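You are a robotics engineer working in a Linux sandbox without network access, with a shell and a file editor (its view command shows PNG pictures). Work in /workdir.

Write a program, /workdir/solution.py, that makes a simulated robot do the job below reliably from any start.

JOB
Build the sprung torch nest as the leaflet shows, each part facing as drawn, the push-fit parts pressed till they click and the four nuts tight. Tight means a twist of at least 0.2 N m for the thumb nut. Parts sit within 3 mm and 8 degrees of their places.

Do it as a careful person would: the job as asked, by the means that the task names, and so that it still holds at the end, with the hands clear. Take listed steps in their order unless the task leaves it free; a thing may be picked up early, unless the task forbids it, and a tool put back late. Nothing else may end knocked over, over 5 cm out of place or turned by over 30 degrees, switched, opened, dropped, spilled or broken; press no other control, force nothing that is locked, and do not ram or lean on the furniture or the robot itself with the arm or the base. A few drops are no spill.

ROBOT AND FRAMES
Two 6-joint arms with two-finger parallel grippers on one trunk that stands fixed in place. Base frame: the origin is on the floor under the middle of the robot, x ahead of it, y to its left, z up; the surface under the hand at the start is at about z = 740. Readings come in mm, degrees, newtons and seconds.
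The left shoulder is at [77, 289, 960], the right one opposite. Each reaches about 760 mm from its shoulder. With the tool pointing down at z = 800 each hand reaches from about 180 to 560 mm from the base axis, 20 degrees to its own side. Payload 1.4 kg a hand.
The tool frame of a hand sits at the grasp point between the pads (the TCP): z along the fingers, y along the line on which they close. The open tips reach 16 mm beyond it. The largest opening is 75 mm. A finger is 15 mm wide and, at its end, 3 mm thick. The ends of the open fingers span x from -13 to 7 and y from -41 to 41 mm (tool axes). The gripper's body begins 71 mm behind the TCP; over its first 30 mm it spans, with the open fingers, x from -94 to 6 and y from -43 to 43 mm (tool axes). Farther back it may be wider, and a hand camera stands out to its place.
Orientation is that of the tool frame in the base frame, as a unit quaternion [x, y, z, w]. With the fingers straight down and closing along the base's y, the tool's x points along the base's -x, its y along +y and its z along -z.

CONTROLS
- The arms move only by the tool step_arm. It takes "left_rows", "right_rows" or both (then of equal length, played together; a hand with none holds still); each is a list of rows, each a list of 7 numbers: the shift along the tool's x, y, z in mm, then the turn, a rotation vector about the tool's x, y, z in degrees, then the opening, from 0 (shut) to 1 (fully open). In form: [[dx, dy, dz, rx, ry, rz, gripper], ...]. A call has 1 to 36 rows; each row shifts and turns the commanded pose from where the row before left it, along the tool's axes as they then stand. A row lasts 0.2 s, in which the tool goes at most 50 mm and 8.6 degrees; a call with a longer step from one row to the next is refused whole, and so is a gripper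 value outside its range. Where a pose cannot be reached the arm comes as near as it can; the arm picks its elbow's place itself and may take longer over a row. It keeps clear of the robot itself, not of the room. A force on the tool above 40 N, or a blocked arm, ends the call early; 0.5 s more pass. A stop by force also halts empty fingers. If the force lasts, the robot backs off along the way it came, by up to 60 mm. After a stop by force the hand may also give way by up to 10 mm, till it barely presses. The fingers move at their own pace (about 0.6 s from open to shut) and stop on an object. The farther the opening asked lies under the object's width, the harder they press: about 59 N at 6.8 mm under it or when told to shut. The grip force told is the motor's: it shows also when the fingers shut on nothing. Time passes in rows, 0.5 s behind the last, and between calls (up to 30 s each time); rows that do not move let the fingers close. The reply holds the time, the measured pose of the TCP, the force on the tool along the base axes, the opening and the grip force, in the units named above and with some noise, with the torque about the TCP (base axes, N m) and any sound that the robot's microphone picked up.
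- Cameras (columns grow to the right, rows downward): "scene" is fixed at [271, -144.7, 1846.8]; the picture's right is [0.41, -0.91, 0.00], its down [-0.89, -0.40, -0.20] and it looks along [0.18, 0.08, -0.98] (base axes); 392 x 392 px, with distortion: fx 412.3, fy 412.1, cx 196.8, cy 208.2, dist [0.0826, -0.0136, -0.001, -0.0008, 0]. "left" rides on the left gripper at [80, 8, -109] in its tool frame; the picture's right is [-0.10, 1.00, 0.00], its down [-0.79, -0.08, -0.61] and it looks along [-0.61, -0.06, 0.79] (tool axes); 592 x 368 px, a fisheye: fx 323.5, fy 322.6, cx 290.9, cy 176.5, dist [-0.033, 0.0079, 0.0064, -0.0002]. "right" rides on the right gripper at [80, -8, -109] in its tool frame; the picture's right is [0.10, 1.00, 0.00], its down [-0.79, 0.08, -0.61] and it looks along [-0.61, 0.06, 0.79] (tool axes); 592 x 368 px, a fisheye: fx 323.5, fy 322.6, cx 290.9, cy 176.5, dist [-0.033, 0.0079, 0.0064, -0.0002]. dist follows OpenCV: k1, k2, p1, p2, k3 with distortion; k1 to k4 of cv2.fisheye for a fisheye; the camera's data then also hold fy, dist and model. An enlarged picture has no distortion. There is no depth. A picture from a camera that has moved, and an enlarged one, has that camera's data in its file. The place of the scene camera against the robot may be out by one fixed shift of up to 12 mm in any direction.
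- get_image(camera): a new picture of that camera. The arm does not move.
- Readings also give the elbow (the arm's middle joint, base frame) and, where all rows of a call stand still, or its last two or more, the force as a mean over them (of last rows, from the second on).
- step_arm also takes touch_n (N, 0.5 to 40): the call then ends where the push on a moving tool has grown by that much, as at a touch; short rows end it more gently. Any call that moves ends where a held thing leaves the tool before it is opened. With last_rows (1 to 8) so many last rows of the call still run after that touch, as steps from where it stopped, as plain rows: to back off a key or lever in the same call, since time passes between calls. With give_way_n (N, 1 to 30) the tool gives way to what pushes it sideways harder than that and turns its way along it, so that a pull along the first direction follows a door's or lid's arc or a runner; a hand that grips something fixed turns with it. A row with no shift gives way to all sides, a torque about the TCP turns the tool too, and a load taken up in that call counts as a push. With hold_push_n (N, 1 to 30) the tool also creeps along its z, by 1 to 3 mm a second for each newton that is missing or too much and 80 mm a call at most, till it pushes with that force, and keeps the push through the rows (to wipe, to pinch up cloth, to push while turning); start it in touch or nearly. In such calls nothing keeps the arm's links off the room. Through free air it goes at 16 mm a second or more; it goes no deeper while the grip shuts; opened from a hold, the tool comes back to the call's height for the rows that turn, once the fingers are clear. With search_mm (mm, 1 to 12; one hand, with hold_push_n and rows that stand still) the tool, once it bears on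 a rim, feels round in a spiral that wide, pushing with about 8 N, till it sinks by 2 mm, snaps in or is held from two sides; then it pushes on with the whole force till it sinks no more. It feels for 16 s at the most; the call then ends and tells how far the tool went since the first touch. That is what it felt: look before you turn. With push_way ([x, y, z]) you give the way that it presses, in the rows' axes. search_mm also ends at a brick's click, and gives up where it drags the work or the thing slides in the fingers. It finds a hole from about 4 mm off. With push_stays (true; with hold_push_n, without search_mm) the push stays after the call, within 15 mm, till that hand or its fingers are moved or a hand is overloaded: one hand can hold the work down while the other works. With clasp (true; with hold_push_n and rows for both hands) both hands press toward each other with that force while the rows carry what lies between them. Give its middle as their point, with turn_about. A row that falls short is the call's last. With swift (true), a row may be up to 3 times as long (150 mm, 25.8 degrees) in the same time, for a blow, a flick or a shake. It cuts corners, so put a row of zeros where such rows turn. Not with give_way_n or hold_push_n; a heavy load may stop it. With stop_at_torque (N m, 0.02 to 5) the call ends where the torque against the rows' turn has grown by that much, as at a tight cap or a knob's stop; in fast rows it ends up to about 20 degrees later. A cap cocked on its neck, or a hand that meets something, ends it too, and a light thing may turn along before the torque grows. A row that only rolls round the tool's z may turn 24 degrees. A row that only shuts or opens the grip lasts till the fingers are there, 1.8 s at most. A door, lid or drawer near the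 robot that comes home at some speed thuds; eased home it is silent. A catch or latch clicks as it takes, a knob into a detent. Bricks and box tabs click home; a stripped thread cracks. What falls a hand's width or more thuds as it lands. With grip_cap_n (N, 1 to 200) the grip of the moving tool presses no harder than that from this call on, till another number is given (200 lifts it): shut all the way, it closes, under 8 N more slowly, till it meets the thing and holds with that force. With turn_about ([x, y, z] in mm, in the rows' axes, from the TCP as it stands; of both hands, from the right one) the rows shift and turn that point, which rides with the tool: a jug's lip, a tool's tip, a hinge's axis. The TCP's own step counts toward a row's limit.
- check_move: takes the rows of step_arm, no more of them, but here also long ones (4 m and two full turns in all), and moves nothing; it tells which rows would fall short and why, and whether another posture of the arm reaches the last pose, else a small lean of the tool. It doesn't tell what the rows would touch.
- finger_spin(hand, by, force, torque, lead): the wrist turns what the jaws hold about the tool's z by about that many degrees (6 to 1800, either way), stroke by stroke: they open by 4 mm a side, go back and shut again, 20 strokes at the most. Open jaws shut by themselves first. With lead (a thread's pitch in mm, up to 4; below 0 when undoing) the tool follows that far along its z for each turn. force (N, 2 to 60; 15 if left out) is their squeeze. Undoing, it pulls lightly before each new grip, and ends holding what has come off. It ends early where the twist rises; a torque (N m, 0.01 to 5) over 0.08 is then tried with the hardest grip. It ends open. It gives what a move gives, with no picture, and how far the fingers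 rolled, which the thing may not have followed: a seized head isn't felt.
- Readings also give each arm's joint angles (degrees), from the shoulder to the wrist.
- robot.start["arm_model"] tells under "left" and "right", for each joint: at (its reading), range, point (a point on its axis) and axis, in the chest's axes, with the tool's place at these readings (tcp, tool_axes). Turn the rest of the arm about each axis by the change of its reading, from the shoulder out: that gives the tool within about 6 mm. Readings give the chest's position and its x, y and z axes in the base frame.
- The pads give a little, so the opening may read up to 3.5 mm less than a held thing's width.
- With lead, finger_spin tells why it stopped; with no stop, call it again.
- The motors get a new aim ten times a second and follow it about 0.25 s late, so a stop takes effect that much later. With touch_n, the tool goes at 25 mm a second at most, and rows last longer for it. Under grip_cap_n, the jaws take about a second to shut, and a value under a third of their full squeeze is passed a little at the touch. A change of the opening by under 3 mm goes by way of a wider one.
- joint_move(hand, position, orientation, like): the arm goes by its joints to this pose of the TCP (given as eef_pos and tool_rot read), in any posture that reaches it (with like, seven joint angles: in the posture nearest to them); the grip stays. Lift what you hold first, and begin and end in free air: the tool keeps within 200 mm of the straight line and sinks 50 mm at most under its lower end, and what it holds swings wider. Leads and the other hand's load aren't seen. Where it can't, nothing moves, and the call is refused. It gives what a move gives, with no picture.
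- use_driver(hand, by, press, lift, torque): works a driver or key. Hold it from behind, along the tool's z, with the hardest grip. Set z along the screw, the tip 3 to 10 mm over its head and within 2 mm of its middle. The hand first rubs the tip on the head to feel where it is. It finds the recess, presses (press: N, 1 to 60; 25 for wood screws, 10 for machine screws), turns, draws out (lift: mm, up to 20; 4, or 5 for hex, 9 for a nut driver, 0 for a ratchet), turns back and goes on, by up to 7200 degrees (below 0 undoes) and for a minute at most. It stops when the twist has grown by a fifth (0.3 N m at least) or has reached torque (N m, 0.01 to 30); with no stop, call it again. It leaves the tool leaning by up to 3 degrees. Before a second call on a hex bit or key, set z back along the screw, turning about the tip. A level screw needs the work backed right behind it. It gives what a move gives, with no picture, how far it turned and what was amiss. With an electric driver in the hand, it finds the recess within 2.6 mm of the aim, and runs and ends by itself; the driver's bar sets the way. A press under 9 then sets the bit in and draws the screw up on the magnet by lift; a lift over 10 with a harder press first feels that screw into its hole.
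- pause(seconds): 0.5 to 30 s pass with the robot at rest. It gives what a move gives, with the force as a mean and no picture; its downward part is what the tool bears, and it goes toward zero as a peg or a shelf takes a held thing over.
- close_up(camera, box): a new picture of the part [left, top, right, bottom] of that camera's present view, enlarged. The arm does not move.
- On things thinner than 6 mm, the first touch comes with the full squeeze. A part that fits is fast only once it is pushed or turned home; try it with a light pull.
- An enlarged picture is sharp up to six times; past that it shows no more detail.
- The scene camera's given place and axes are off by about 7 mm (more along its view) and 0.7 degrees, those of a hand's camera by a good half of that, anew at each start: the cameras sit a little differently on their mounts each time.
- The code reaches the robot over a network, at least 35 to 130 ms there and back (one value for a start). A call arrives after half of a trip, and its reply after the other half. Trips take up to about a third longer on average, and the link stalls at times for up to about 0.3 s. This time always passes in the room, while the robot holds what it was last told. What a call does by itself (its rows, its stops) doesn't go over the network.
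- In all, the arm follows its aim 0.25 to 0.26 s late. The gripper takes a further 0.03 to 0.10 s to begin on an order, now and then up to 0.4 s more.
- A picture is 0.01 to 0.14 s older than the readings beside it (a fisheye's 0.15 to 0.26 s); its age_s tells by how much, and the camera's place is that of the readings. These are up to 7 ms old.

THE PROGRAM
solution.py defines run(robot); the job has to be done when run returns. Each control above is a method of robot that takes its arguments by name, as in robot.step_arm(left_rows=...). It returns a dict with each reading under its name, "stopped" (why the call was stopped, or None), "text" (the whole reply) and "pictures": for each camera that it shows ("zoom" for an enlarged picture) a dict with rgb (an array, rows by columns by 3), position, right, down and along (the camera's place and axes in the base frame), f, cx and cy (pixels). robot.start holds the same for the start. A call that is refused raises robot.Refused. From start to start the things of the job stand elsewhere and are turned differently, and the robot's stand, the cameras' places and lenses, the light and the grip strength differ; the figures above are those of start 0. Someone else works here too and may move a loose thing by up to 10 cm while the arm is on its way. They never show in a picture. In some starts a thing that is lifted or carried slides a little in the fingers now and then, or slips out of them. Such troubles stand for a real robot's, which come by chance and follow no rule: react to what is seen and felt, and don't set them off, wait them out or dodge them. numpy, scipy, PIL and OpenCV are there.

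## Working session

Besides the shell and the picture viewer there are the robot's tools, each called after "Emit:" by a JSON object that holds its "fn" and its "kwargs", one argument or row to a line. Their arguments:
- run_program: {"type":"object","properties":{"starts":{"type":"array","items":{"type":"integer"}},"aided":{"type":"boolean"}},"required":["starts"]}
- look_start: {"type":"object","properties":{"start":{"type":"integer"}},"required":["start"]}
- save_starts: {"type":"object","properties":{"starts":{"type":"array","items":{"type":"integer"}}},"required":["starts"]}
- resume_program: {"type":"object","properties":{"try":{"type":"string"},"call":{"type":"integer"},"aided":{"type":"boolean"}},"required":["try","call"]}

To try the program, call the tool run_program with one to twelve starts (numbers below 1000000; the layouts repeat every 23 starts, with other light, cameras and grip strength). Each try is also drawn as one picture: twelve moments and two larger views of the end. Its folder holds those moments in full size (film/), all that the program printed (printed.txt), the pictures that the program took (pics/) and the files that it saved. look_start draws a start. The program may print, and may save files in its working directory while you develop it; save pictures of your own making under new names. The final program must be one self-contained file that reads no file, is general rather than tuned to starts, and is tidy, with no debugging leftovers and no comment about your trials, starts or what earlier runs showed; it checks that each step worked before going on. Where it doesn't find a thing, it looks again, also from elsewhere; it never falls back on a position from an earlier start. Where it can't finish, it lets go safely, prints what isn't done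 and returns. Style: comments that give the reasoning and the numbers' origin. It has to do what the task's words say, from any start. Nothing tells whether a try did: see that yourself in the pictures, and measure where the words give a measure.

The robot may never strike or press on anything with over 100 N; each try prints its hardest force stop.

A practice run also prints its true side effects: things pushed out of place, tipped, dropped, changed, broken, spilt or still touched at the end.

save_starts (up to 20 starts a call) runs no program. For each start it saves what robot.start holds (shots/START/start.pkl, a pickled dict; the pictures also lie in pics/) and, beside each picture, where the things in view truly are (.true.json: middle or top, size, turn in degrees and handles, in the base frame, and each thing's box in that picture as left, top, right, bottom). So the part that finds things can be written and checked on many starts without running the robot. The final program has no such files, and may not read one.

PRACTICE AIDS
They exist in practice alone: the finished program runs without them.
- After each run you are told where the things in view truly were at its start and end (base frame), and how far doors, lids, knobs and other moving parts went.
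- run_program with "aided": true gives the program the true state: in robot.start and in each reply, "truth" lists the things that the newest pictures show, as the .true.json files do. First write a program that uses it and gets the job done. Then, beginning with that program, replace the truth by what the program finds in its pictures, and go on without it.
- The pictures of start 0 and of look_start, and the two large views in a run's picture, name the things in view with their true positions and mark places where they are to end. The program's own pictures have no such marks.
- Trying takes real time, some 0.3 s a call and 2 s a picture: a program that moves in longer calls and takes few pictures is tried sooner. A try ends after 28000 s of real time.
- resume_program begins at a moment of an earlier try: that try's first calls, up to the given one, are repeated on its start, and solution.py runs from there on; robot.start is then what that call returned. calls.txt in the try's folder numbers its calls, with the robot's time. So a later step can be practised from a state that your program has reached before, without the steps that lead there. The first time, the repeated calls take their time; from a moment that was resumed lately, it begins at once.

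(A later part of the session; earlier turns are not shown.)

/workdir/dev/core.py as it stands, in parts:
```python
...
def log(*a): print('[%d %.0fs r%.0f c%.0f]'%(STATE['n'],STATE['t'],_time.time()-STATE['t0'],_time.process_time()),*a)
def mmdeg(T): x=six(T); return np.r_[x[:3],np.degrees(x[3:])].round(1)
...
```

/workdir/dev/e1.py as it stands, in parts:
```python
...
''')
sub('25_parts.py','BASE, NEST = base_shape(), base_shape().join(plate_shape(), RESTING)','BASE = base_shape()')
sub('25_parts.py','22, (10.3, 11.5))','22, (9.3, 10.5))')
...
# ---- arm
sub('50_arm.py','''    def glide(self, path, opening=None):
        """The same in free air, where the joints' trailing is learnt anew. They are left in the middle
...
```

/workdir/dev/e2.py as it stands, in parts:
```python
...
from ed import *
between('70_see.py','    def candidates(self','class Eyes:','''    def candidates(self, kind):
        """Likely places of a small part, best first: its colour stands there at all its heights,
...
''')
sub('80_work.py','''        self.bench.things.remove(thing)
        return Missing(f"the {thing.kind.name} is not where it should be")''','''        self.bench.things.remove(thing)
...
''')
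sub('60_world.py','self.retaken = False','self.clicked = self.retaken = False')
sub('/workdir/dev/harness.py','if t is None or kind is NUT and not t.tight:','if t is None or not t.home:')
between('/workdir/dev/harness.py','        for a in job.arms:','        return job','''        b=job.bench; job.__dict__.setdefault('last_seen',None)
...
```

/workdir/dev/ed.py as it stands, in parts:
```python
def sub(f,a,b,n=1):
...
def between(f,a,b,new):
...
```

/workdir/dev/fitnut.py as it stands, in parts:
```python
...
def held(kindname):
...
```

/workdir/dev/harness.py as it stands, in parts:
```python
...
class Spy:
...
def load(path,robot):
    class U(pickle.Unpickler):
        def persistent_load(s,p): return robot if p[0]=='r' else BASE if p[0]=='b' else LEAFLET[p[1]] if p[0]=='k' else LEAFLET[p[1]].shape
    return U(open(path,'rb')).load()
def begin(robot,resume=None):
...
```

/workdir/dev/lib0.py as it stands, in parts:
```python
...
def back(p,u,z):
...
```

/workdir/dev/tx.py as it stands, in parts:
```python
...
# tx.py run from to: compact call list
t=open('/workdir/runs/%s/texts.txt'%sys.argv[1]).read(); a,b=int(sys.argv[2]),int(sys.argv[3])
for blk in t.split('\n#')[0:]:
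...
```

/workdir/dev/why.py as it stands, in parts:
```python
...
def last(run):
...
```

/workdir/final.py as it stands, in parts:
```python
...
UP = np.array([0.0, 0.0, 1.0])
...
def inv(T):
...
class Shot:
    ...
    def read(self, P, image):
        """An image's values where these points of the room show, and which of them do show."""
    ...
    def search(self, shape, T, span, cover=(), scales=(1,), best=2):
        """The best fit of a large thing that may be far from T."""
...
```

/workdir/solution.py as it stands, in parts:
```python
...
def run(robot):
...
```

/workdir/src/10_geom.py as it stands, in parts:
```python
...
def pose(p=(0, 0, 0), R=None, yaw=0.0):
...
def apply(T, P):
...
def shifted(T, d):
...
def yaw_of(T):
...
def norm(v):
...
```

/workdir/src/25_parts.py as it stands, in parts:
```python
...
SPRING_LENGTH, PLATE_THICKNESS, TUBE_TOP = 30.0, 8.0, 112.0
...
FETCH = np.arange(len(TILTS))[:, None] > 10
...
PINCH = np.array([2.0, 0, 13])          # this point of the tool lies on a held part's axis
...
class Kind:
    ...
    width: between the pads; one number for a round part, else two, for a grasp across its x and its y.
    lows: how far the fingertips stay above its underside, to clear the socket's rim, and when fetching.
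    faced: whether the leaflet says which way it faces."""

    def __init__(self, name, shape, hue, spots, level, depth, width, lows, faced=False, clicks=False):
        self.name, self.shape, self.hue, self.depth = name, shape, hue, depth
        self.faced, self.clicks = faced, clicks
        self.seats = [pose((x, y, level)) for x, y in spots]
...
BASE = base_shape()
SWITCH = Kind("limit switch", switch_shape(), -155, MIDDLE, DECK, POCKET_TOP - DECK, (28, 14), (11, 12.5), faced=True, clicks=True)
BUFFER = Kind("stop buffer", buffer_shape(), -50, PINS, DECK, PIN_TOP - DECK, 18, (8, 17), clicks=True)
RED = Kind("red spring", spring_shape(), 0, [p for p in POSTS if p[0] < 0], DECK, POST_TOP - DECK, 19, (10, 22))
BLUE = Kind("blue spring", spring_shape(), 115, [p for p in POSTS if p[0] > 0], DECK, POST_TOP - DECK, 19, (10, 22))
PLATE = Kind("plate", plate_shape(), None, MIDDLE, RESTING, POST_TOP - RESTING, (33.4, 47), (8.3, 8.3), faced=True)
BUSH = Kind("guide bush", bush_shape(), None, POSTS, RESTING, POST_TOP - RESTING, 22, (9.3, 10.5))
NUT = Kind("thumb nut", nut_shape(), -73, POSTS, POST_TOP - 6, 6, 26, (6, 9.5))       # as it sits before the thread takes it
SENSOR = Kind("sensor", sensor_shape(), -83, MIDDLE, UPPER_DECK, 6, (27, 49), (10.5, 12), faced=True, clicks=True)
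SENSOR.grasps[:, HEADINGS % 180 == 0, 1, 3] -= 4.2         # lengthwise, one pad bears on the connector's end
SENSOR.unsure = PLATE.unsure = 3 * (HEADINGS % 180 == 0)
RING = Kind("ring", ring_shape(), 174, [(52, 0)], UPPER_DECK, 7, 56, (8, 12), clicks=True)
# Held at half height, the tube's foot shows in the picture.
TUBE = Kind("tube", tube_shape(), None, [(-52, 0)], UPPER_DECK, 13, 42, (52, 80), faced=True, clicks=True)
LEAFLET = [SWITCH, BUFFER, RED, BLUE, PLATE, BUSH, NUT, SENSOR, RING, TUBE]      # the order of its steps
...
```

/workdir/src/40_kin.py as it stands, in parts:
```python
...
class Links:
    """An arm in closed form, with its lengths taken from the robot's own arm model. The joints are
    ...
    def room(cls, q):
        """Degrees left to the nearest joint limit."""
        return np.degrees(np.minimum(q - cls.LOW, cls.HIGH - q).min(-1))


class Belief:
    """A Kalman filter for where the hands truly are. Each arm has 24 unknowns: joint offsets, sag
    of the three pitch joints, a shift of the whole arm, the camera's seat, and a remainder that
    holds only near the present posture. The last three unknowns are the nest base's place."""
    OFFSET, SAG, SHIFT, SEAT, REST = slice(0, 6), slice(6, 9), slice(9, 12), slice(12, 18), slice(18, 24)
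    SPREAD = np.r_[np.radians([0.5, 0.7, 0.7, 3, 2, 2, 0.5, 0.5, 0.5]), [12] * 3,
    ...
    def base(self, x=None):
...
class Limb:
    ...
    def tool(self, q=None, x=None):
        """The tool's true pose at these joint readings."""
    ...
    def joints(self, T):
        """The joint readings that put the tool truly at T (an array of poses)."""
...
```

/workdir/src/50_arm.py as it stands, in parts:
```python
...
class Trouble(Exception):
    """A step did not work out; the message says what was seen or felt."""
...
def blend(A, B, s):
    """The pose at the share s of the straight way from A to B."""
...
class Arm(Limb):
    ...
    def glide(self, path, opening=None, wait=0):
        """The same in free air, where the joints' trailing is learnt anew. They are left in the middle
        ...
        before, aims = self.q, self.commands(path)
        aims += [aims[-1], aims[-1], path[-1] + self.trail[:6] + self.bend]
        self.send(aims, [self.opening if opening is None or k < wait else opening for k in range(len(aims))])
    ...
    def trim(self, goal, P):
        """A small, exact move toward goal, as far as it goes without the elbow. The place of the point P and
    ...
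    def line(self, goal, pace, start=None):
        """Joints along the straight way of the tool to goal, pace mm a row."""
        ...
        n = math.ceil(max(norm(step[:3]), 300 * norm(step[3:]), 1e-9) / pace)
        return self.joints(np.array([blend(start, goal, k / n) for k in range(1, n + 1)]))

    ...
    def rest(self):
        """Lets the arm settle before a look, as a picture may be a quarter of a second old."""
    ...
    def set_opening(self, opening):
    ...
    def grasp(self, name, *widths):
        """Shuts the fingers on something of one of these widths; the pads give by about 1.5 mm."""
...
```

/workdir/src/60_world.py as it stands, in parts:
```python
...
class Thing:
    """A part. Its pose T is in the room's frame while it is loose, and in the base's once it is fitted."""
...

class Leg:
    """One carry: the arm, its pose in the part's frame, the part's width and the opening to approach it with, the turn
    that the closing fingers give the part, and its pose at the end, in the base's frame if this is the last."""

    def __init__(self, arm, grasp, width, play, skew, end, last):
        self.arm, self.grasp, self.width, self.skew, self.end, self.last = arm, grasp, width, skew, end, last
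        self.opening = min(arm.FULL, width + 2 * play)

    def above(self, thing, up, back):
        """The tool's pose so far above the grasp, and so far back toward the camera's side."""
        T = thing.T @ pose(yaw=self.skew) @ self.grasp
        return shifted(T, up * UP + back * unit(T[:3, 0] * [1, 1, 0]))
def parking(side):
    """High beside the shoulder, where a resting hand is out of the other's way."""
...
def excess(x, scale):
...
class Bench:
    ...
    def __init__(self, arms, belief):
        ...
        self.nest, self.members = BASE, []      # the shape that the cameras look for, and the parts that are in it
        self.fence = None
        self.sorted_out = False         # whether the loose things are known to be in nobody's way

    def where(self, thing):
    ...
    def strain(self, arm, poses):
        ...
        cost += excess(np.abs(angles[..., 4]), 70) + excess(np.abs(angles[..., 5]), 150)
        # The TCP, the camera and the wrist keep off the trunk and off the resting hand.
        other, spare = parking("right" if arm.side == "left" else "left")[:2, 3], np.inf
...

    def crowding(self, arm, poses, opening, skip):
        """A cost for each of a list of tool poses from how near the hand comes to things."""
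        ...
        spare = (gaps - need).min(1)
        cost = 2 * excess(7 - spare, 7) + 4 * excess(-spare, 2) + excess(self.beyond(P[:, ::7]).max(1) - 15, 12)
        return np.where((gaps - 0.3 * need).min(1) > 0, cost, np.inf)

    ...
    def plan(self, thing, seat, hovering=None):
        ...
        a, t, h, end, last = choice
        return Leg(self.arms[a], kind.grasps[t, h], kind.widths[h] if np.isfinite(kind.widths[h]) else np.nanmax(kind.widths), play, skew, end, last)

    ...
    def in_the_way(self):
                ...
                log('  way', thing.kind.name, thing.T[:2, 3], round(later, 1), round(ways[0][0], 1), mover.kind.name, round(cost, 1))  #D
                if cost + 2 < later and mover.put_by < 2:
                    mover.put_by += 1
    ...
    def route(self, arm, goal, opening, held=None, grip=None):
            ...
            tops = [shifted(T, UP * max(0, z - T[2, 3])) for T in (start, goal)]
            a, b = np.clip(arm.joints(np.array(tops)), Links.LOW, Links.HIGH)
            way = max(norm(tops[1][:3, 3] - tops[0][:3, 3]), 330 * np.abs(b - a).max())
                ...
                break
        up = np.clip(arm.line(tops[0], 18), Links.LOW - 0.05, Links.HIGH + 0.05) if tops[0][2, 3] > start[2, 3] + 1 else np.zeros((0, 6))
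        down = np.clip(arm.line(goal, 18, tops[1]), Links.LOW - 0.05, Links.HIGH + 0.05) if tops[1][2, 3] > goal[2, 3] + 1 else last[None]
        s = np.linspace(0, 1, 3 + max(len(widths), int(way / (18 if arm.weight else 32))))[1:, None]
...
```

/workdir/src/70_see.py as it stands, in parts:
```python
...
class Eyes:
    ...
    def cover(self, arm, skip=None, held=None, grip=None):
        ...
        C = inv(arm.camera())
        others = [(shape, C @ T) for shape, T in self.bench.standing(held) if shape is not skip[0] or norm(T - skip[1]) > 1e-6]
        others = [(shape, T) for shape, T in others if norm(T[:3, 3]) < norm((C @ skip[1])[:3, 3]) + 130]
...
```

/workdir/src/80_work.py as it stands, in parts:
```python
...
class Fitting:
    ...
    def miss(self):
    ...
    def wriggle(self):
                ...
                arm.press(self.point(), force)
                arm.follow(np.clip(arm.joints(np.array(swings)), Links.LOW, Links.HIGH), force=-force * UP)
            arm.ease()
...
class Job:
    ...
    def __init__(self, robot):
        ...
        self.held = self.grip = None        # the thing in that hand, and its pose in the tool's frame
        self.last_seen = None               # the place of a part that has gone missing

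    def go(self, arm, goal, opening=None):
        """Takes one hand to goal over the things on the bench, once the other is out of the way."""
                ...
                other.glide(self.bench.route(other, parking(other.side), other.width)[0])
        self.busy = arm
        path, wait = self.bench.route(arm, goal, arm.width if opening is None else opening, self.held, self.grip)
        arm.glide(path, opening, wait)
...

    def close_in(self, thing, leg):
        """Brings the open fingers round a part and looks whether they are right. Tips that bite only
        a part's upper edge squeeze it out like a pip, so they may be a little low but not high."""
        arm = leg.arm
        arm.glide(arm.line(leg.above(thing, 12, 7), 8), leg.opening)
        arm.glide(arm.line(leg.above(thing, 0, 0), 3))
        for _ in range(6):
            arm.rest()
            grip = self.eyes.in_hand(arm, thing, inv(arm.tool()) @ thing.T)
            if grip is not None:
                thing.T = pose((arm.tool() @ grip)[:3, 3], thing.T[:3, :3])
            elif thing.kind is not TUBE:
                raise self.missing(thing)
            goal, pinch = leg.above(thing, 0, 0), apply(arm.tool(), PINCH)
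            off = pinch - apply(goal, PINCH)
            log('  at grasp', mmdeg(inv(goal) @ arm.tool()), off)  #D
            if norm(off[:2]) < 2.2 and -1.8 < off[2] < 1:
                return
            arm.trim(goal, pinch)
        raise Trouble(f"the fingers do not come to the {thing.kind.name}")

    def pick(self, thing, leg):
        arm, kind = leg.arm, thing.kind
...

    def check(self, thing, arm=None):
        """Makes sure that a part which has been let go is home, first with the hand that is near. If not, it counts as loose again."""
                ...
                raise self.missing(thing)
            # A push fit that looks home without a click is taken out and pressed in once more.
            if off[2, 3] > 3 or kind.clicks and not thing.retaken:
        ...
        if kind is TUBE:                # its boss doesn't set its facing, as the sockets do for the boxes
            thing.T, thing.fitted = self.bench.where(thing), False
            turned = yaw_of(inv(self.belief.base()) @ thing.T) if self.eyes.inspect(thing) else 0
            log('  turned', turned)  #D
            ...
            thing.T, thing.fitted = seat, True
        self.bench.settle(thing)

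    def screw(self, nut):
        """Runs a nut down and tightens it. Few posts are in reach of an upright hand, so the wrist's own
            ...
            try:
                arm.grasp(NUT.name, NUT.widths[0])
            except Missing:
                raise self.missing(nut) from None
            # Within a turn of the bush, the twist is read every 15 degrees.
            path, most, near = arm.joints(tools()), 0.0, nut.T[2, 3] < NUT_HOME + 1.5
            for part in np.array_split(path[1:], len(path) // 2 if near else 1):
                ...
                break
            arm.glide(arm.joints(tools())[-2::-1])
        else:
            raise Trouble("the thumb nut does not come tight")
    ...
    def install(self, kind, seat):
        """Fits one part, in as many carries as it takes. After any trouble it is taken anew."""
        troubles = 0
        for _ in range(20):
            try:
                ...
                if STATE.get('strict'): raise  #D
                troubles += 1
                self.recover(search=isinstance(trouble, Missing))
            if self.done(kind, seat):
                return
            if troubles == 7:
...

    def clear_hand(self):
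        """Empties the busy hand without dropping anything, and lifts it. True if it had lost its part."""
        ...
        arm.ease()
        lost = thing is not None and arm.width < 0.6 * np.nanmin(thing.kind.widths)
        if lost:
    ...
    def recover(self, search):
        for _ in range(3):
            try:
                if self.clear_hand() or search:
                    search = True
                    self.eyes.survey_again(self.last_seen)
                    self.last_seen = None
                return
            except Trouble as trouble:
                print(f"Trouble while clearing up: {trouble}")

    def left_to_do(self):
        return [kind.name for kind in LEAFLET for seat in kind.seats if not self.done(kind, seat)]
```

```bash
cd /workdir/dev; for r in 030_start1 034_start1 035_start1 041_start27 042_start50; do echo == $r; python3 - $r <<'E'
import sys,re,subprocess
r=sys.argv[1]; t=open('/workdir/runs/%s/texts.txt'%r).read()
for blk in t.split('\n#'):
    if 'held thing left' in blk:
        n=int(blk.split()[0]); print(re.search(r'stopped in row \d+',blk)[0], [l for l in blk.split('\n') if l.startswith('heard')]); print(subprocess.run(['python3','tx.py',r,str(n-3),str(n)],capture_output=True,text=True).stdout.replace('stopped','S')[:900])
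E
done | cut -c1-140
```

```text
== 030_start1
stopped in row 14 []
191 l 8 [649.4, 132.5, 776.0] F [-1.1, 0.1, -0.3] M [0.0, 0.03, 0.01] w 45.2
192 l 1 [649.4, 133.0, 776.0] F [0.0, 0.0, 0.2] M [0.07, 0.03, 0.07] w 32.9
193 l 2 [650.8, 132.5, 778.5] F [-2.3, 1.3, -3.5] M [-0.06, -0.06, -0.05] w 32.9
194 l 20 [609.4, -28.5, 908.1] F [1.7, -0.6, 0.6] M [-0.1, -0.01, 0.0] w 0.2 S in row 14 (left hand): the held thing left the tool; the comm

== 034_start1
stopped in row 13 []
519 r 1 [576.8, -27.1, 819.1] F [-0.7, -0.1, -1.4] M [-0.01, -0.01, -0.01] w 41.9
520 r 17 [579.2, -37.0, 822.4] F [-4.9, -1.4, -0.6] M [0.04, -0.09, 0.0] w 41.9
521 r 1 [578.7, -37.3, 822.6] F [4.2, 0.9, 0.9] M [-0.01, 0.06, 0.04] w 25.1
522 r 16 [589.2, -28.8, 822.2] F [0.8, 1.8, 0.7] M [0.0, 0.01, -0.09] w 24.1 S in row 13 (right hand): the held thing left the tool; the com

== 035_start1
stopped in row 2 []
776 r 2 [584.3, -26.2, 817.2] F [2.2, -0.6, -0.5] M [-0.04, 0.05, 0.35] w 23.5
778 r 2 [590.8, -23.2, 828.0] F [1.6, 1.5, 0.0] M [0.04, -0.05, -0.02] w 0.0 S in row 2 (right hand): the held thing left the tool; the comm

== 041_start27
stopped in row 36 []
196 l 4 [618.0, 237.3, 762.9] F [-4.9, 0.5, 5.2] M [0.14, 0.1, 0.06] w 45.8
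197 l 1 [617.9, 238.0, 763.3] F [-0.6, -0.6, 4.5] M [0.25, 0.17, 0.06] w 33.1
198 l 2 [619.4, 237.8, 764.8] F [3.3, -1.5, -3.5] M [0.08, 0.04, 0.07] w 33.1
199 l 36 [303.2, 48.4, 785.9] F [0.8, 0.5, -0.3] M [-0.01, 0.01, 0.02] w 0.2 S in row 36 (left hand): the held thing left the tool; the comm

== 042_start50
stopped in row 15 []
45 r 1 [448.4, -126.1, 766.9] F [-0.4, 0.5, -0.3] M [0.03, -0.01, -0.01] w 12.6
46 r 25 [431.5, -113.1, 798.5] F [2.9, 1.6, 0.9] M [-0.09, 0.05, -0.04] w 0.1 S in row 15 (right hand): the held thing left the tool; the co

stopped in row 22 ['heard: thud']
278 l 4 [618.3, 238.3, 763.3] F [3.0, -1.1, 3.1] M [0.15, 0.11, 0.06] w 45.6
279 l 1 [618.4, 238.7, 762.9] F [-1.0, -0.6, 4.6] M [0.13, 0.09, 0.02] w 32.9
280 l 2 [619.2, 237.6, 764.4] F [-0.4, 0.2, -1.2] M [0.02, 0.06, 0.02] w 32.9
281 l 36 [431.8, 73.0, 878.2] F [-4.4, 1.7, -1.3] M [-0.05, -0.06, -0.05] w 0.0 heard: thud S in row 22 (left hand): the held thing left the

stopped in row 9 []
319 l 4 [433.8, 80.1, 764.7] F [4.5, -1.0, 4.9] M [-0.03, 0.14, -0.06] w 45.0
320 l 1 [433.4, 79.6, 764.3] F [-1.1, 2.2, 5.5] M [-0.16, -0.03, -0.04] w 33.0
321 l 1 [434.0, 79.6, 765.4] F [-3.9, 3.1, -2.6] M [-0.01, -0.18, -0.04] w 33.0
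322 l 22 [405.9, 61.5, 839.6] F [-4.4, 2.1, 0.1] M [-0.01, -0.02, -0.03] w 0.1 S in row 9 (left hand): the held thing left the tool; the com

stopped in row 11 []
376 r 4 [293.1, 50.1, 765.6] F [2.1, 0.1, 7.7] M [-0.02, 0.22, 0.1] w 45.5
377 r 1 [292.2, 51.0, 765.7] F [1.4, -0.5, 7.2] M [-0.08, 0.16, 0.02] w 33.0
378 r 1 [292.8, 51.9, 767.0] F [0.6, 2.1, -4.9] M [0.01, -0.12, -0.01] w 33.0
379 r 30 [332.8, 60.5, 888.4] F [3.1, 2.6, 0.4] M [-0.03, 0.03, -0.06] w 0.0 S in row 11 (right hand): the held thing left the tool; the com
```

```bash
cd /workdir/dev; cat > e44.py <<'E'
from ed import *
# 1 grasp windows
sub('25_parts.py','''    lows: how far the fingertips stay above its underside, to clear the socket's rim, and when fetching.
''','''    lows: how far the fingertips stay above its underside, to clear the socket's rim, and when fetching.
    leeway: how much lower they may be and still clear that rim, and how much higher and still hold.
''')
sub('25_parts.py','depth, width, lows, faced=False','depth, width, lows, leeway, faced=False')
sub('25_parts.py','self.faced, self.clicks = faced, clicks','self.leeway, self.faced, self.clicks = leeway, faced, clicks')
sub('25_parts.py','(28, 14), (11, 12.5),','(28, 14), (11, 12.5), (3.5, 2.5),')
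sub('25_parts.py','18, (8, 17),','18, (8, 17), (6, 8),')
s=open('/workdir/src/25_parts.py').read().replace('19, (10, 22))','19, (10, 22), (6, 8))'); open('/workdir/src/25_parts.py','w').write(s)
sub('25_parts.py','(8.3, 8.3),','(8.3, 8.3), (3, 1),')
sub('25_parts.py','22, (9.3, 10.5))','22, (9.3, 10.5), (2, 1))')
sub('25_parts.py','26, (6, 9.5))       #','26, (6, 9.5), (4.5, 2.5))       #')
sub('25_parts.py','(10.5, 12),','(10.5, 12), (4, 2),')
sub('25_parts.py','56, (8, 12),','56, (8, 12), (5, 4),')
sub('25_parts.py','42, (52, 80),','42, (52, 80), (8, 8),')
between('60_world.py','class Leg:','    def above(','''class Leg:
    """One carry: the arm, its grasp (by tilt and heading), the play between pads and part on the approach, the turn
    that the closing fingers give the part, and the part's pose at the end, in the base's frame if this is the last."""

    def __init__(self, kind, arm, t, h, play, skew, end, last):
        self.arm, self.grasp, self.skew, self.end, self.last = arm, kind.grasps[t, h], skew, end, last
        self.width = kind.widths[h] if np.isfinite(kind.widths[h]) else np.nanmax(kind.widths)
        self.opening = min(arm.FULL, self.width + 2 * play)
        self.leeway = kind.leeway[0] if last else math.inf, 1 if FETCH[t] else kind.leeway[1]

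''')
sub('60_world.py','Leg(self.arms[a], kind.grasps[t, h], kind.widths[h] if np.isfinite(kind.widths[h]) else np.nanmax(kind.widths), play, skew, end, last)','Leg(kind, self.arms[a], t, h, play, skew, end, last)')
between('80_work.py','    def close_in(','    def pick(','''    def close_in(self, thing, leg):
        """Brings the open fingers round a part and looks whether they are right. Tips that bite only
        a part's upper edge squeeze it out like a pip. Low ones at worst meet the socket, so they do at a pinch."""
        arm, (below, above) = leg.arm, leg.leeway
        arm.glide(arm.line(leg.above(thing, 12, 7), 8), leg.opening)
        arm.glide(arm.line(leg.above(thing, 0, 0), 3))
        for trims in range(7):
            arm.rest()
            grip = self.eyes.in_hand(arm, thing, inv(arm.tool()) @ thing.T)
            if grip is not None:
                thing.T = pose((arm.tool() @ grip)[:3, 3], thing.T[:3, :3])
            elif thing.kind is not TUBE:
                raise self.missing(thing)
            goal, pinch = leg.above(thing, 0, 0), apply(arm.tool(), PINCH)
            aside, ahead, high = np.array([goal[:3, 1], np.cross(goal[:3, 1], UP), UP]) @ (pinch - apply(goal, PINCH))
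            log('  at grasp', mmdeg(inv(goal) @ arm.tool()), np.array([aside, ahead, high]))  #D
            if abs(aside) < 3 and -2.2 < ahead < 4 and high < above and (high > -below or trims > 4):
                return
            arm.trim(shifted(goal, UP * np.clip(above - 2.5, -0.3 * below, 0)), pinch)
        raise Trouble(f"the fingers do not come to the {thing.kind.name}")

''')
# 2 idle joints
sub('50_arm.py','aims += [aims[-1], aims[-1], path[-1] + self.trail[:6] + self.bend]','aims += [aims[-1], aims[-1], np.where(self.way, path[-1] + self.trail[:6] + self.bend, aims[-1])]')
# 3 confine
sub('40_kin.py','''        return np.degrees(np.minimum(q - cls.LOW, cls.HIGH - q).min(-1))
''','''        return np.degrees(np.minimum(q - cls.LOW, cls.HIGH - q).min(-1))

    @classmethod
    def confine(cls, q):
        """The nearest joints within range. Where the elbow can stretch no more, the hand stays short but keeps its lean."""
        lack, slack = cls.LOW[2] - np.clip(q[..., 2:3], 0, cls.LOW[2]), np.radians([3, 3, 0, 3, 3, 3])
        return np.clip(q - lack * [0, 0.5, 0, 0.5, 0, 0], cls.LOW - slack, cls.HIGH + slack)
''')
sub('60_world.py','np.clip(arm.joints(np.array(tops)), Links.LOW, Links.HIGH)','Links.confine(arm.joints(np.array(tops)))')
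sub('60_world.py','np.clip(arm.line(tops[0], 18), Links.LOW - 0.05, Links.HIGH + 0.05)','arm.line(tops[0], 18)')
sub('60_world.py','np.clip(arm.line(goal, 18, tops[1]), Links.LOW - 0.05, Links.HIGH + 0.05)','arm.line(goal, 18, tops[1])')
sub('50_arm.py','return self.joints(np.array([blend(start, goal, k / n) for k in range(1, n + 1)]))','return Links.confine(self.joints(np.array([blend(start, goal, k / n) for k in range(1, n + 1)])))')
sub('80_work.py','np.clip(arm.joints(np.array(swings)), Links.LOW, Links.HIGH)','Links.confine(arm.joints(np.array(swings)))')
# 4 shun, 10 trunk
sub('60_world.py','''        self.fence = None
''','''        self.fence = None
        self.shunned = []               # the arms and tool poses that have led to trouble with the present part
''')
between('60_world.py','        # The TCP, the camera and the wrist keep off','    def crowding(','''        for other, T in self.shunned:
            alike = (poses[..., :3, :3] * T[:3, :3]).sum((-1, -2)) > 1 + 2 * math.cos(math.radians(20))
            cost += 3 * (other is arm) * alike * (np.linalg.norm(poses[..., :2, 3] - T[:2, 3], axis=-1) < 40)
        # The TCP, the camera, the gripper's body and the wrist keep off the resting hand and off the trunk,
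        # whose upper front corner and clearances are those at which check_move finds the robot's body in the way.
        other, spare = parking("right" if arm.side == "left" else "left")[:2, 3], np.inf
        for point, clearance in (((0, 0, 0, 1), 65), ((88, 0, -118, 1), 55), ((-44, 0, -100, 1), 105), ((-44, 0, -240, 1), 105)):
            p = poses @ np.array(point)
            trunk = np.linalg.norm(np.maximum(np.abs(p[..., :3]) - [140, 160, 850], 0), axis=-1) - clearance
            spare = np.minimum(np.minimum(spare, trunk), np.minimum(p[..., 0] - 178, np.linalg.norm(p[..., :2] - other, axis=-1) - 170))
        return np.where(np.minimum(room, spare) > 0, cost + excess(20 - spare, 10), np.inf)

''')
# 5, 6
sub('60_world.py','''        cost = 2 * excess(7 - spare, 7) + 4 * excess(-spare, 2) + excess(self.beyond(P[:, ::7]).max(1) - 15, 12)
''','''        outside = self.beyond(P[:, ::7]).max(1)
        cost = 2 * excess(7 - spare, 7) + 4 * excess(-spare, 2) + np.clip((outside + 10) / 12, 0, 2) + excess(outside - 15, 12)
        for tube in (t for t in self.loose(TUBE) if t is not skip):     # it is tall enough to hide the fingers from the camera
            X, Y, Z, _ = np.moveaxis(inv(tube.T) @ poses @ np.linspace((*PINCH, 1), (80, 0, -109, 1), 7).T, 1, 0)
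            cost += 3 * ((np.hypot(X, Y) < TUBE.radius + 8) & (Z < TUBE_TOP)).any(1)
''')
sub('60_world.py','mover.put_by < 2','mover.put_by < 4')
sub('80_work.py','''        self.last_seen = None               # the place of a part that has gone missing
''','''        self.last_seen = None               # the place of a part that has gone missing
        self.heading_for = None             # the goal of the last long move
''')
sub('80_work.py','''        self.busy = arm
        path, wait''','''        self.busy, self.heading_for = arm, goal
        path, wait''')
sub('80_work.py','''        troubles = 0
''','''        troubles, self.bench.shunned = 0, []
''')
sub('80_work.py','''                troubles += 1
''','''                troubles += 1
                if not self.slipped():
                    self.bench.shunned.append((self.busy, self.heading_for))
''')
sub('80_work.py','''    def clear_hand(self):''','''    def slipped(self):
        return self.held is not None and self.busy.width < 0.6 * np.nanmin(self.held.kind.widths)

    def clear_hand(self):''')
sub('80_work.py','lost = thing is not None and arm.width < 0.6 * np.nanmin(thing.kind.widths)','lost = self.slipped()')
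# 7, 8
between('80_work.py','    def check(self','            # A push fit that looks home','''    def behold(self, thing, arm=None):
        """How far a fitted part is from its place, as this hand sees it from where it is, or else as seen from above."""
        off = self.eyes.examine(arm, thing) if arm else None
        for arm, T in self.bench.viewpoints(self.bench.where(thing)[:3, 3])[:3] if off is None else []:
            self.go(arm, T, arm.FULL)
            if (off := self.eyes.examine(arm, thing)) is not None:
                break
        if off is None:
            raise self.missing(thing)
        return off

    def check(self, thing, arm=None):
        """Makes sure that a part which has been let go is home. If not, it counts as loose again."""
        kind = thing.kind
        if not thing.clicked:
            off = self.behold(thing, arm)
''')
between('80_work.py','            thing.T, thing.fitted = self.bench.where(thing), False\n            turned','        self.bench.settle(thing)\n\n    def screw','''            seen = Thing(kind, self.bench.where(thing))
            turned = yaw_of(inv(self.belief.base()) @ seen.T) if self.eyes.inspect(seen) else 0
            log('  turned', turned)  #D
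            if abs(turned) > 6:
                thing.T, thing.fitted, thing.looked_at = seen.T, False, True
                raise Trouble(f"the tube's slot is {turned:.0f} degrees off the front")
''')
sub('70_see.py','norm(T - skip[1]) > 1e-6]','norm((T - skip[1])[:3, 3]) > 10]')
sub('80_work.py','''            try:
                arm.grasp(NUT.name, NUT.widths[0])
            except Missing:
                raise self.missing(nut) from None
''','''            for _ in range(3):
                if arm.miss(tools()[0]) > 5:
                    log('  trim', mmdeg(inv(tools()[0]) @ arm.tool()))  #D
                    arm.trim(tools()[0], apply(arm.tool(), PINCH))
            try:
                arm.grasp(NUT.name, NUT.widths[0])
            except Missing as missed:
                arm.set_opening(opening)
                self.behold(nut, arm)
                raise Trouble(missed) from None
''')
sub('80_work.py','''            arm.glide(arm.joints(tools())[-2::-1])
''','''            back = arm.joints(tools())[-2::-1]          # slowed at its end, or the arm overshoots
            arm.glide(np.vstack([back[:-1], back[-1] + np.outer([0.45, 0.12, 0], back[-2] - back[-1])]))
''')
E
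cat ed.py; python3 e44.py && python3 build.py && python3 undef.py; cat dry.py
```

```text
def sub(f,a,b,n=1):
    f='/workdir/src/'+f if '/' not in f else f
    s=open(f).read(); assert s.count(a)>=1,(f,a); open(f,'w').write(s.replace(a,b) if n==0 else s.replace(a,b,n))
def between(f,a,b,new):
    f='/workdir/src/'+f if '/' not in f else f
    s=open(f).read(); i=s.index(a); j=s.index(b,i) if b else len(s); open(f,'w').write(s[:i]+new+s[j:])
unused local a in sleeve
unused local thick in hand_points
unused local across in hand_points
unused local y in hand_points
unused local t in __init__
unused local fetch in __init__
unused local Y in refine
unused local mid in slide
unused local k in creep
unused local cost in plan_strokes
unused local r in route
unused local z in route
unused local P in layer
unused local least in candidates
unused local shot in colour_match
unused local C in cover
unused local cover in find_nest
unused local arm in calibrate
unused local lean in in_hand
unused local reach in in_hand
unused local a in notches
unused local P in wriggle
unused local T in wriggle
unused globals {'run'}
never read {'y'}
never set {'get_image', 'as_matrix', 'step_arm', 'equations', 'from_quat', 'from_matrix', 'as_rotvec', 'close_up', 'pause', 'Refused', 'start'}
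from early import *
import core
def dry(job,say=print):
    b=job.bench; n=0
    def carry(th,seat):
        th.looked_at=True; t0=time.time(); leg=b.plan(th,seat)
        end=(b.belief.base() if leg.last else np.eye(4))@leg.end
        if not leg.last: say('   ',th.kind.name,'BY' if seat is None else '',leg.arm.side,'skew',leg.skew,describe(leg.arm,th.T@leg.grasp).split(' q')[0],'->',describe(leg.arm,end@leg.grasp).split(' q')[0],'%.1fs'%(time.time()-t0))
        if leg.last: th.T,th.fitted=seat.copy(),True; b.settle(th)
        else: th.T=leg.end
    for _ in range(6):
        th=b.in_the_way()
        if th is None: break
        carry(th,None); n+=1
    for kind in LEAFLET:
        for seat in kind.seats:
            for _ in range(4):
                if b.seated(kind,seat) or not b.loose(kind): break
                th=b.easiest(kind,seat)
                carry(th,seat); n+=1
            if kind is NUT and b.seated(kind,seat): b.plan_strokes(b.seated(kind,seat))
    return n
if __name__=='__main__':
  for run in RUNS[int(sys.argv[1])::2]:
    job=surveyed(run); print('==',run,job.belief.base()[:2,3]); t0=time.time()
    try: print('carries',dry(job),'%.0fs'%(time.time()-t0))
    except Trouble as e: print('FAIL',e)
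```

```bash
cd /workdir/dev; cat early.py | head -30; python3 - <<'E'
s=open('harness.py').read()
s=s.replace("    return U(open(path,'rb')).load()","    job=U(open(path,'rb')).load(); job.bench.__dict__.setdefault('shunned',[]); job.__dict__.setdefault('heading_for',None); return job")
open('harness.py','w').write(s)
E
(timeout 560 python3 dry.py 0 > /tmp/d0.txt 2>&1 & timeout 560 python3 dry.py 1 > /tmp/d1.txt 2>&1; wait); cat /tmp/d0.txt /tmp/d1.txt | grep -v "^\[" | cut -c1-120
```

```text
from core import *
import time
from see1 import RUNS
class R:
    def __init__(s,d): s.start=d['start']
def surveyed(run):
    f=f'/workdir/runs/{run}/job.pkl'
    d=pickle.load(open(f'/workdir/runs/{run}/data.pkl','rb')); job=Job(R(d)); arms={a.side:a for a in job.arms}
    def tour(v):
        out=[]
        for h,q,w,p,_ in d['pics']: a=arms[h]; a.q=q; a.width=w; out.append(Shot(a,p))
        return out
    if os.path.exists(f):
        x,L=pickle.load(open(f,'rb')); job.belief.x[:]=x; job.bench.things[:]=[Thing(LEAFLET[i],T) for i,T in L]; job.bench.fence_in()
    else:
        job.eyes.tour=tour; job.eyes.survey(); pickle.dump((job.belief.x,[(LEAFLET.index(t.kind),t.T) for t in job.bench.things]),open(f,'wb'))
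    return job
if __name__=='__main__':
  import core; core.log=lambda *a:None
  for run in RUNS:
    job=surveyed(run); b=job.bench; print('==',run,job.belief.base()[:2,3])
    def take(t): return b.options(t.kind,t.T,b.HOVER,True,b.PLAY_OPEN,t).min()
    first={t:take(t) for t in b.things}
    for kind in LEAFLET:
        for seat in kind.seats:
            if not b.loose(kind): continue
            th=min(b.loose(kind),key=take); c=take(th)
            if c>4 or first[th]>4: print('   ',kind.name,th.T[:2,3],apply(inv(job.belief.base()),th.T[:3,3])[:2],'first %.1f then %.1f'%(first[th],c))
            th.fitted,th.T=True,seat
== 016_start0 [ 566.31 -116.97]
    blue spring  left skew 0 (424,176) h-20 t10 -> (425,125) h-20 t10 2.0s
    plate  left skew 0 (645,124) h-7 t40 -> (372,106) h-60 t40 0.8s
    guide bush  left skew 0 (510,161) h-20 t18 -> (448,126) h-20 t18 2.2s
    guide bush  right skew 5 (756,-379) h-30 t54 -> (492,20) h30 t54 5.9s
carries 23 25s
== 016_start2 [585.69 -61.78]
    tube BY right skew 0 (715,-176) h-0 t53 -> (295,67) h60 t53 1.4s
    sensor BY right skew 30 (715,-124) h-0 t53 -> (331,-133) h100 t53 1.0s
    thumb nut BY left skew 5 (679,28) h-60 t54 -> (491,227) h-10 t54 3.1s
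    limit switch  right skew -6 (684,-320) h-0 t45 -> (467,-149) h-10 t45 2.0s
    stop buffer  left skew 0 (528,304) h90 t45 -> (469,-45) h-40 t45 2.2s
    blue spring  left skew 0 (352,184) h-20 t10 -> (425,125) h-20 t10 2.6s
    sensor  right skew 0 (325,-125) h10 t10 -> (325,-125) h140 t10 2.6s
carries 26 38s
== 016_start6 [551.99 -74.52]
    sensor BY left skew -30 (682,-24) h-0 t56 -> (442,168) h20 t56 2.1s
    limit switch  left skew 0 (428,285) h90 t40 -> (418,99) h10 t40 1.5s
    red spring  left skew 0 (731,186) h10 t53 -> (516,225) h0 t53 1.7s
    blue spring  left skew 0 (545,137) h-20 t25 -> (422,77) h-30 t25 2.2s
    blue spring  left skew 0 (338,193) h-20 t18 -> (398,101) h-30 t18 2.3s
    plate  left skew 0 (642,166) h-0 t35 -> (345,72) h30 t35 0.8s
    sensor  left skew 0 (450,175) h-70 t10 -> (300,75) h-90 t10 2.1s
    tube  right skew 0 (484,-328) h-0 t10 -> (475,-275) h-80 t10 3.0s
carries 27 33s
== 016_start10 [528.63 -56.88]
    stop buffer  right skew 5 (652,-65) h-20 t50 -> (419,93) h50 t50 2.5s
    blue spring  left skew 0 (420,240) h-0 t10 -> (425,100) h-20 t10 2.2s
    guide bush  right skew 0 (735,-298) h10 t53 -> (393,19) h40 t53 3.8s
    sensor  right skew 0 (592,-276) h-0 t25 -> (569,-251) h-40 t25 3.6s
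    tube  right skew 0 (654,-122) h20 t40 -> (569,-247) h-30 t40 3.0s
carries 24 40s
== 015_start3 [ 572.06 -150.28]
    guide bush BY right skew 0 (663,-82) h50 t45 -> (467,-349) h-10 t45 2.2s
    stop buffer  left skew 0 (487,214) h80 t35 -> (445,53) h-30 t35 2.3s
    plate  left skew 0 (651,141) h4 t40 -> (372,106) h-60 t40 1.4s
    thumb nut  right skew 0 (712,-377) h-20 t50 -> (566,-348) h-10 t50 6.0s
    tube  right skew 0 (677,-208) h30 t45 -> (544,-345) h-40 t45 2.7s
carries 24 34s
== 015_start9 [ 599.63 -115.15]
    thumb nut BY right skew 0 (701,-197) h10 t40 -> (493,-349) h-10 t40 2.6s
    stop buffer  left skew 0 (400,140) h-20 t10 -> (400,100) h-30 t10 1.9s
    red spring  left skew 0 (553,213) h70 t45 -> (418,104) h-30 t45 2.2s
    blue spring  left skew 0 (348,156) h-30 t10 -> (400,100) h-30 t10 2.2s
    plate  left skew 0 (684,121) h-0 t45 -> (367,51) h-10 t45 0.9s
    sensor  left skew 0 (520,152) h90 t10 -> (475,100) h30 t10 2.3s
    tube  right skew 0 (575,-412) h-40 t40 -> (525,-318) h-90 t40 4.4s
carries 25 34s
== 016_start1 [ 541.84 -111.  ]
    limit switch  left skew 0 (443,216) h-0 t30 -> (322,4) h-50 t30 1.5s
    blue spring  left skew 0 (634,-13) h-50 t50 -> (442,79) h-30 t50 2.0s
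    plate  left skew 0 (650,139) h-1 t35 -> (345,73) h20 t35 1.1s
    sensor  right skew 0 (584,-396) h-0 t25 -> (520,-323) h-70 t25 2.6s
    tube  right skew 0 (746,-416) h-20 t60 -> (515,-296) h-20 t60 2.9s
    tube  right skew 0 (525,-300) h30 t10 -> (525,-300) h-60 t10 2.3s
carries 25 28s
== 016_start5 [521.38 -80.21]
    sensor BY right skew 0 (636,-16) h-0 t45 -> (305,-157) h100 t45 1.0s
    limit switch  right skew 0 (664,-96) h-0 t45 -> (544,-245) h-40 t45 1.4s
    blue spring  left skew 0 (528,208) h-10 t10 -> (425,100) h-30 t10 2.2s
    plate  left skew 0 (626,199) h-20 t30 -> (299,80) h-80 t30 1.1s
    sensor  right skew 0 (302,-150) h10 t0 -> (299,-148) h130 t0 2.4s
    tube  right skew 0 (376,-403) h-90 t50 -> (467,-279) h30 t50 2.3s
carries 25 29s
== 016_start8 [ 543.26 -104.45]
    red spring  left skew 0 (629,20) h-30 t45 -> (493,79) h-30 t45 2.2s
    blue spring  left skew 0 (526,230) h70 t40 -> (419,127) h-20 t40 2.6s
    blue spring  left skew 0 (427,252) h80 t45 -> (418,128) h-20 t45 2.1s
    plate  left skew 0 (645,165) h2 t40 -> (398,106) h-70 t40 1.3s
    thumb nut  right skew 0 (672,-104) h60 t50 -> (493,69) h40 t50 6.4s
    tube  right skew 0 (553,-398) h-60 t40 -> (522,-294) h-60 t40 3.4s
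carries 25 38s
== 016_start11 [546.64 -51.46]
    thumb nut BY right skew 0 (660,-49) h10 t45 -> (517,-300) h-0 t45 4.1s
    limit switch  left skew 0 (526,116) h-0 t18 -> (348,76) h-40 t18 2.5s
    blue spring  left skew 0 (589,308) h70 t50 -> (417,54) h-30 t50 2.3s
    tube  right skew 0 (654,-314) h-20 t40 -> (523,-244) h-70 t40 3.6s
carries 23 39s
== 015_start7 [ 530.21 -159.05]
    stop buffer  left skew 0 (416,192) h-20 t10 -> (350,75) h-40 t10 2.3s
    plate  left skew 0 (639,91) h-3 t40 -> (368,75) h-0 t40 1.4s
    guide bush  right skew 0 (686,-189) h40 t45 -> (519,20) h40 t45 2.2s
    tube  right skew 0 (631,-456) h-40 t40 -> (522,-344) h-60 t40 3.7s
carries 23 25s
```

```bash
cd /workdir; cp -r src src_bak7; rm -f abort; cp dev/full.py solution.py
```

```text
(no output)
```

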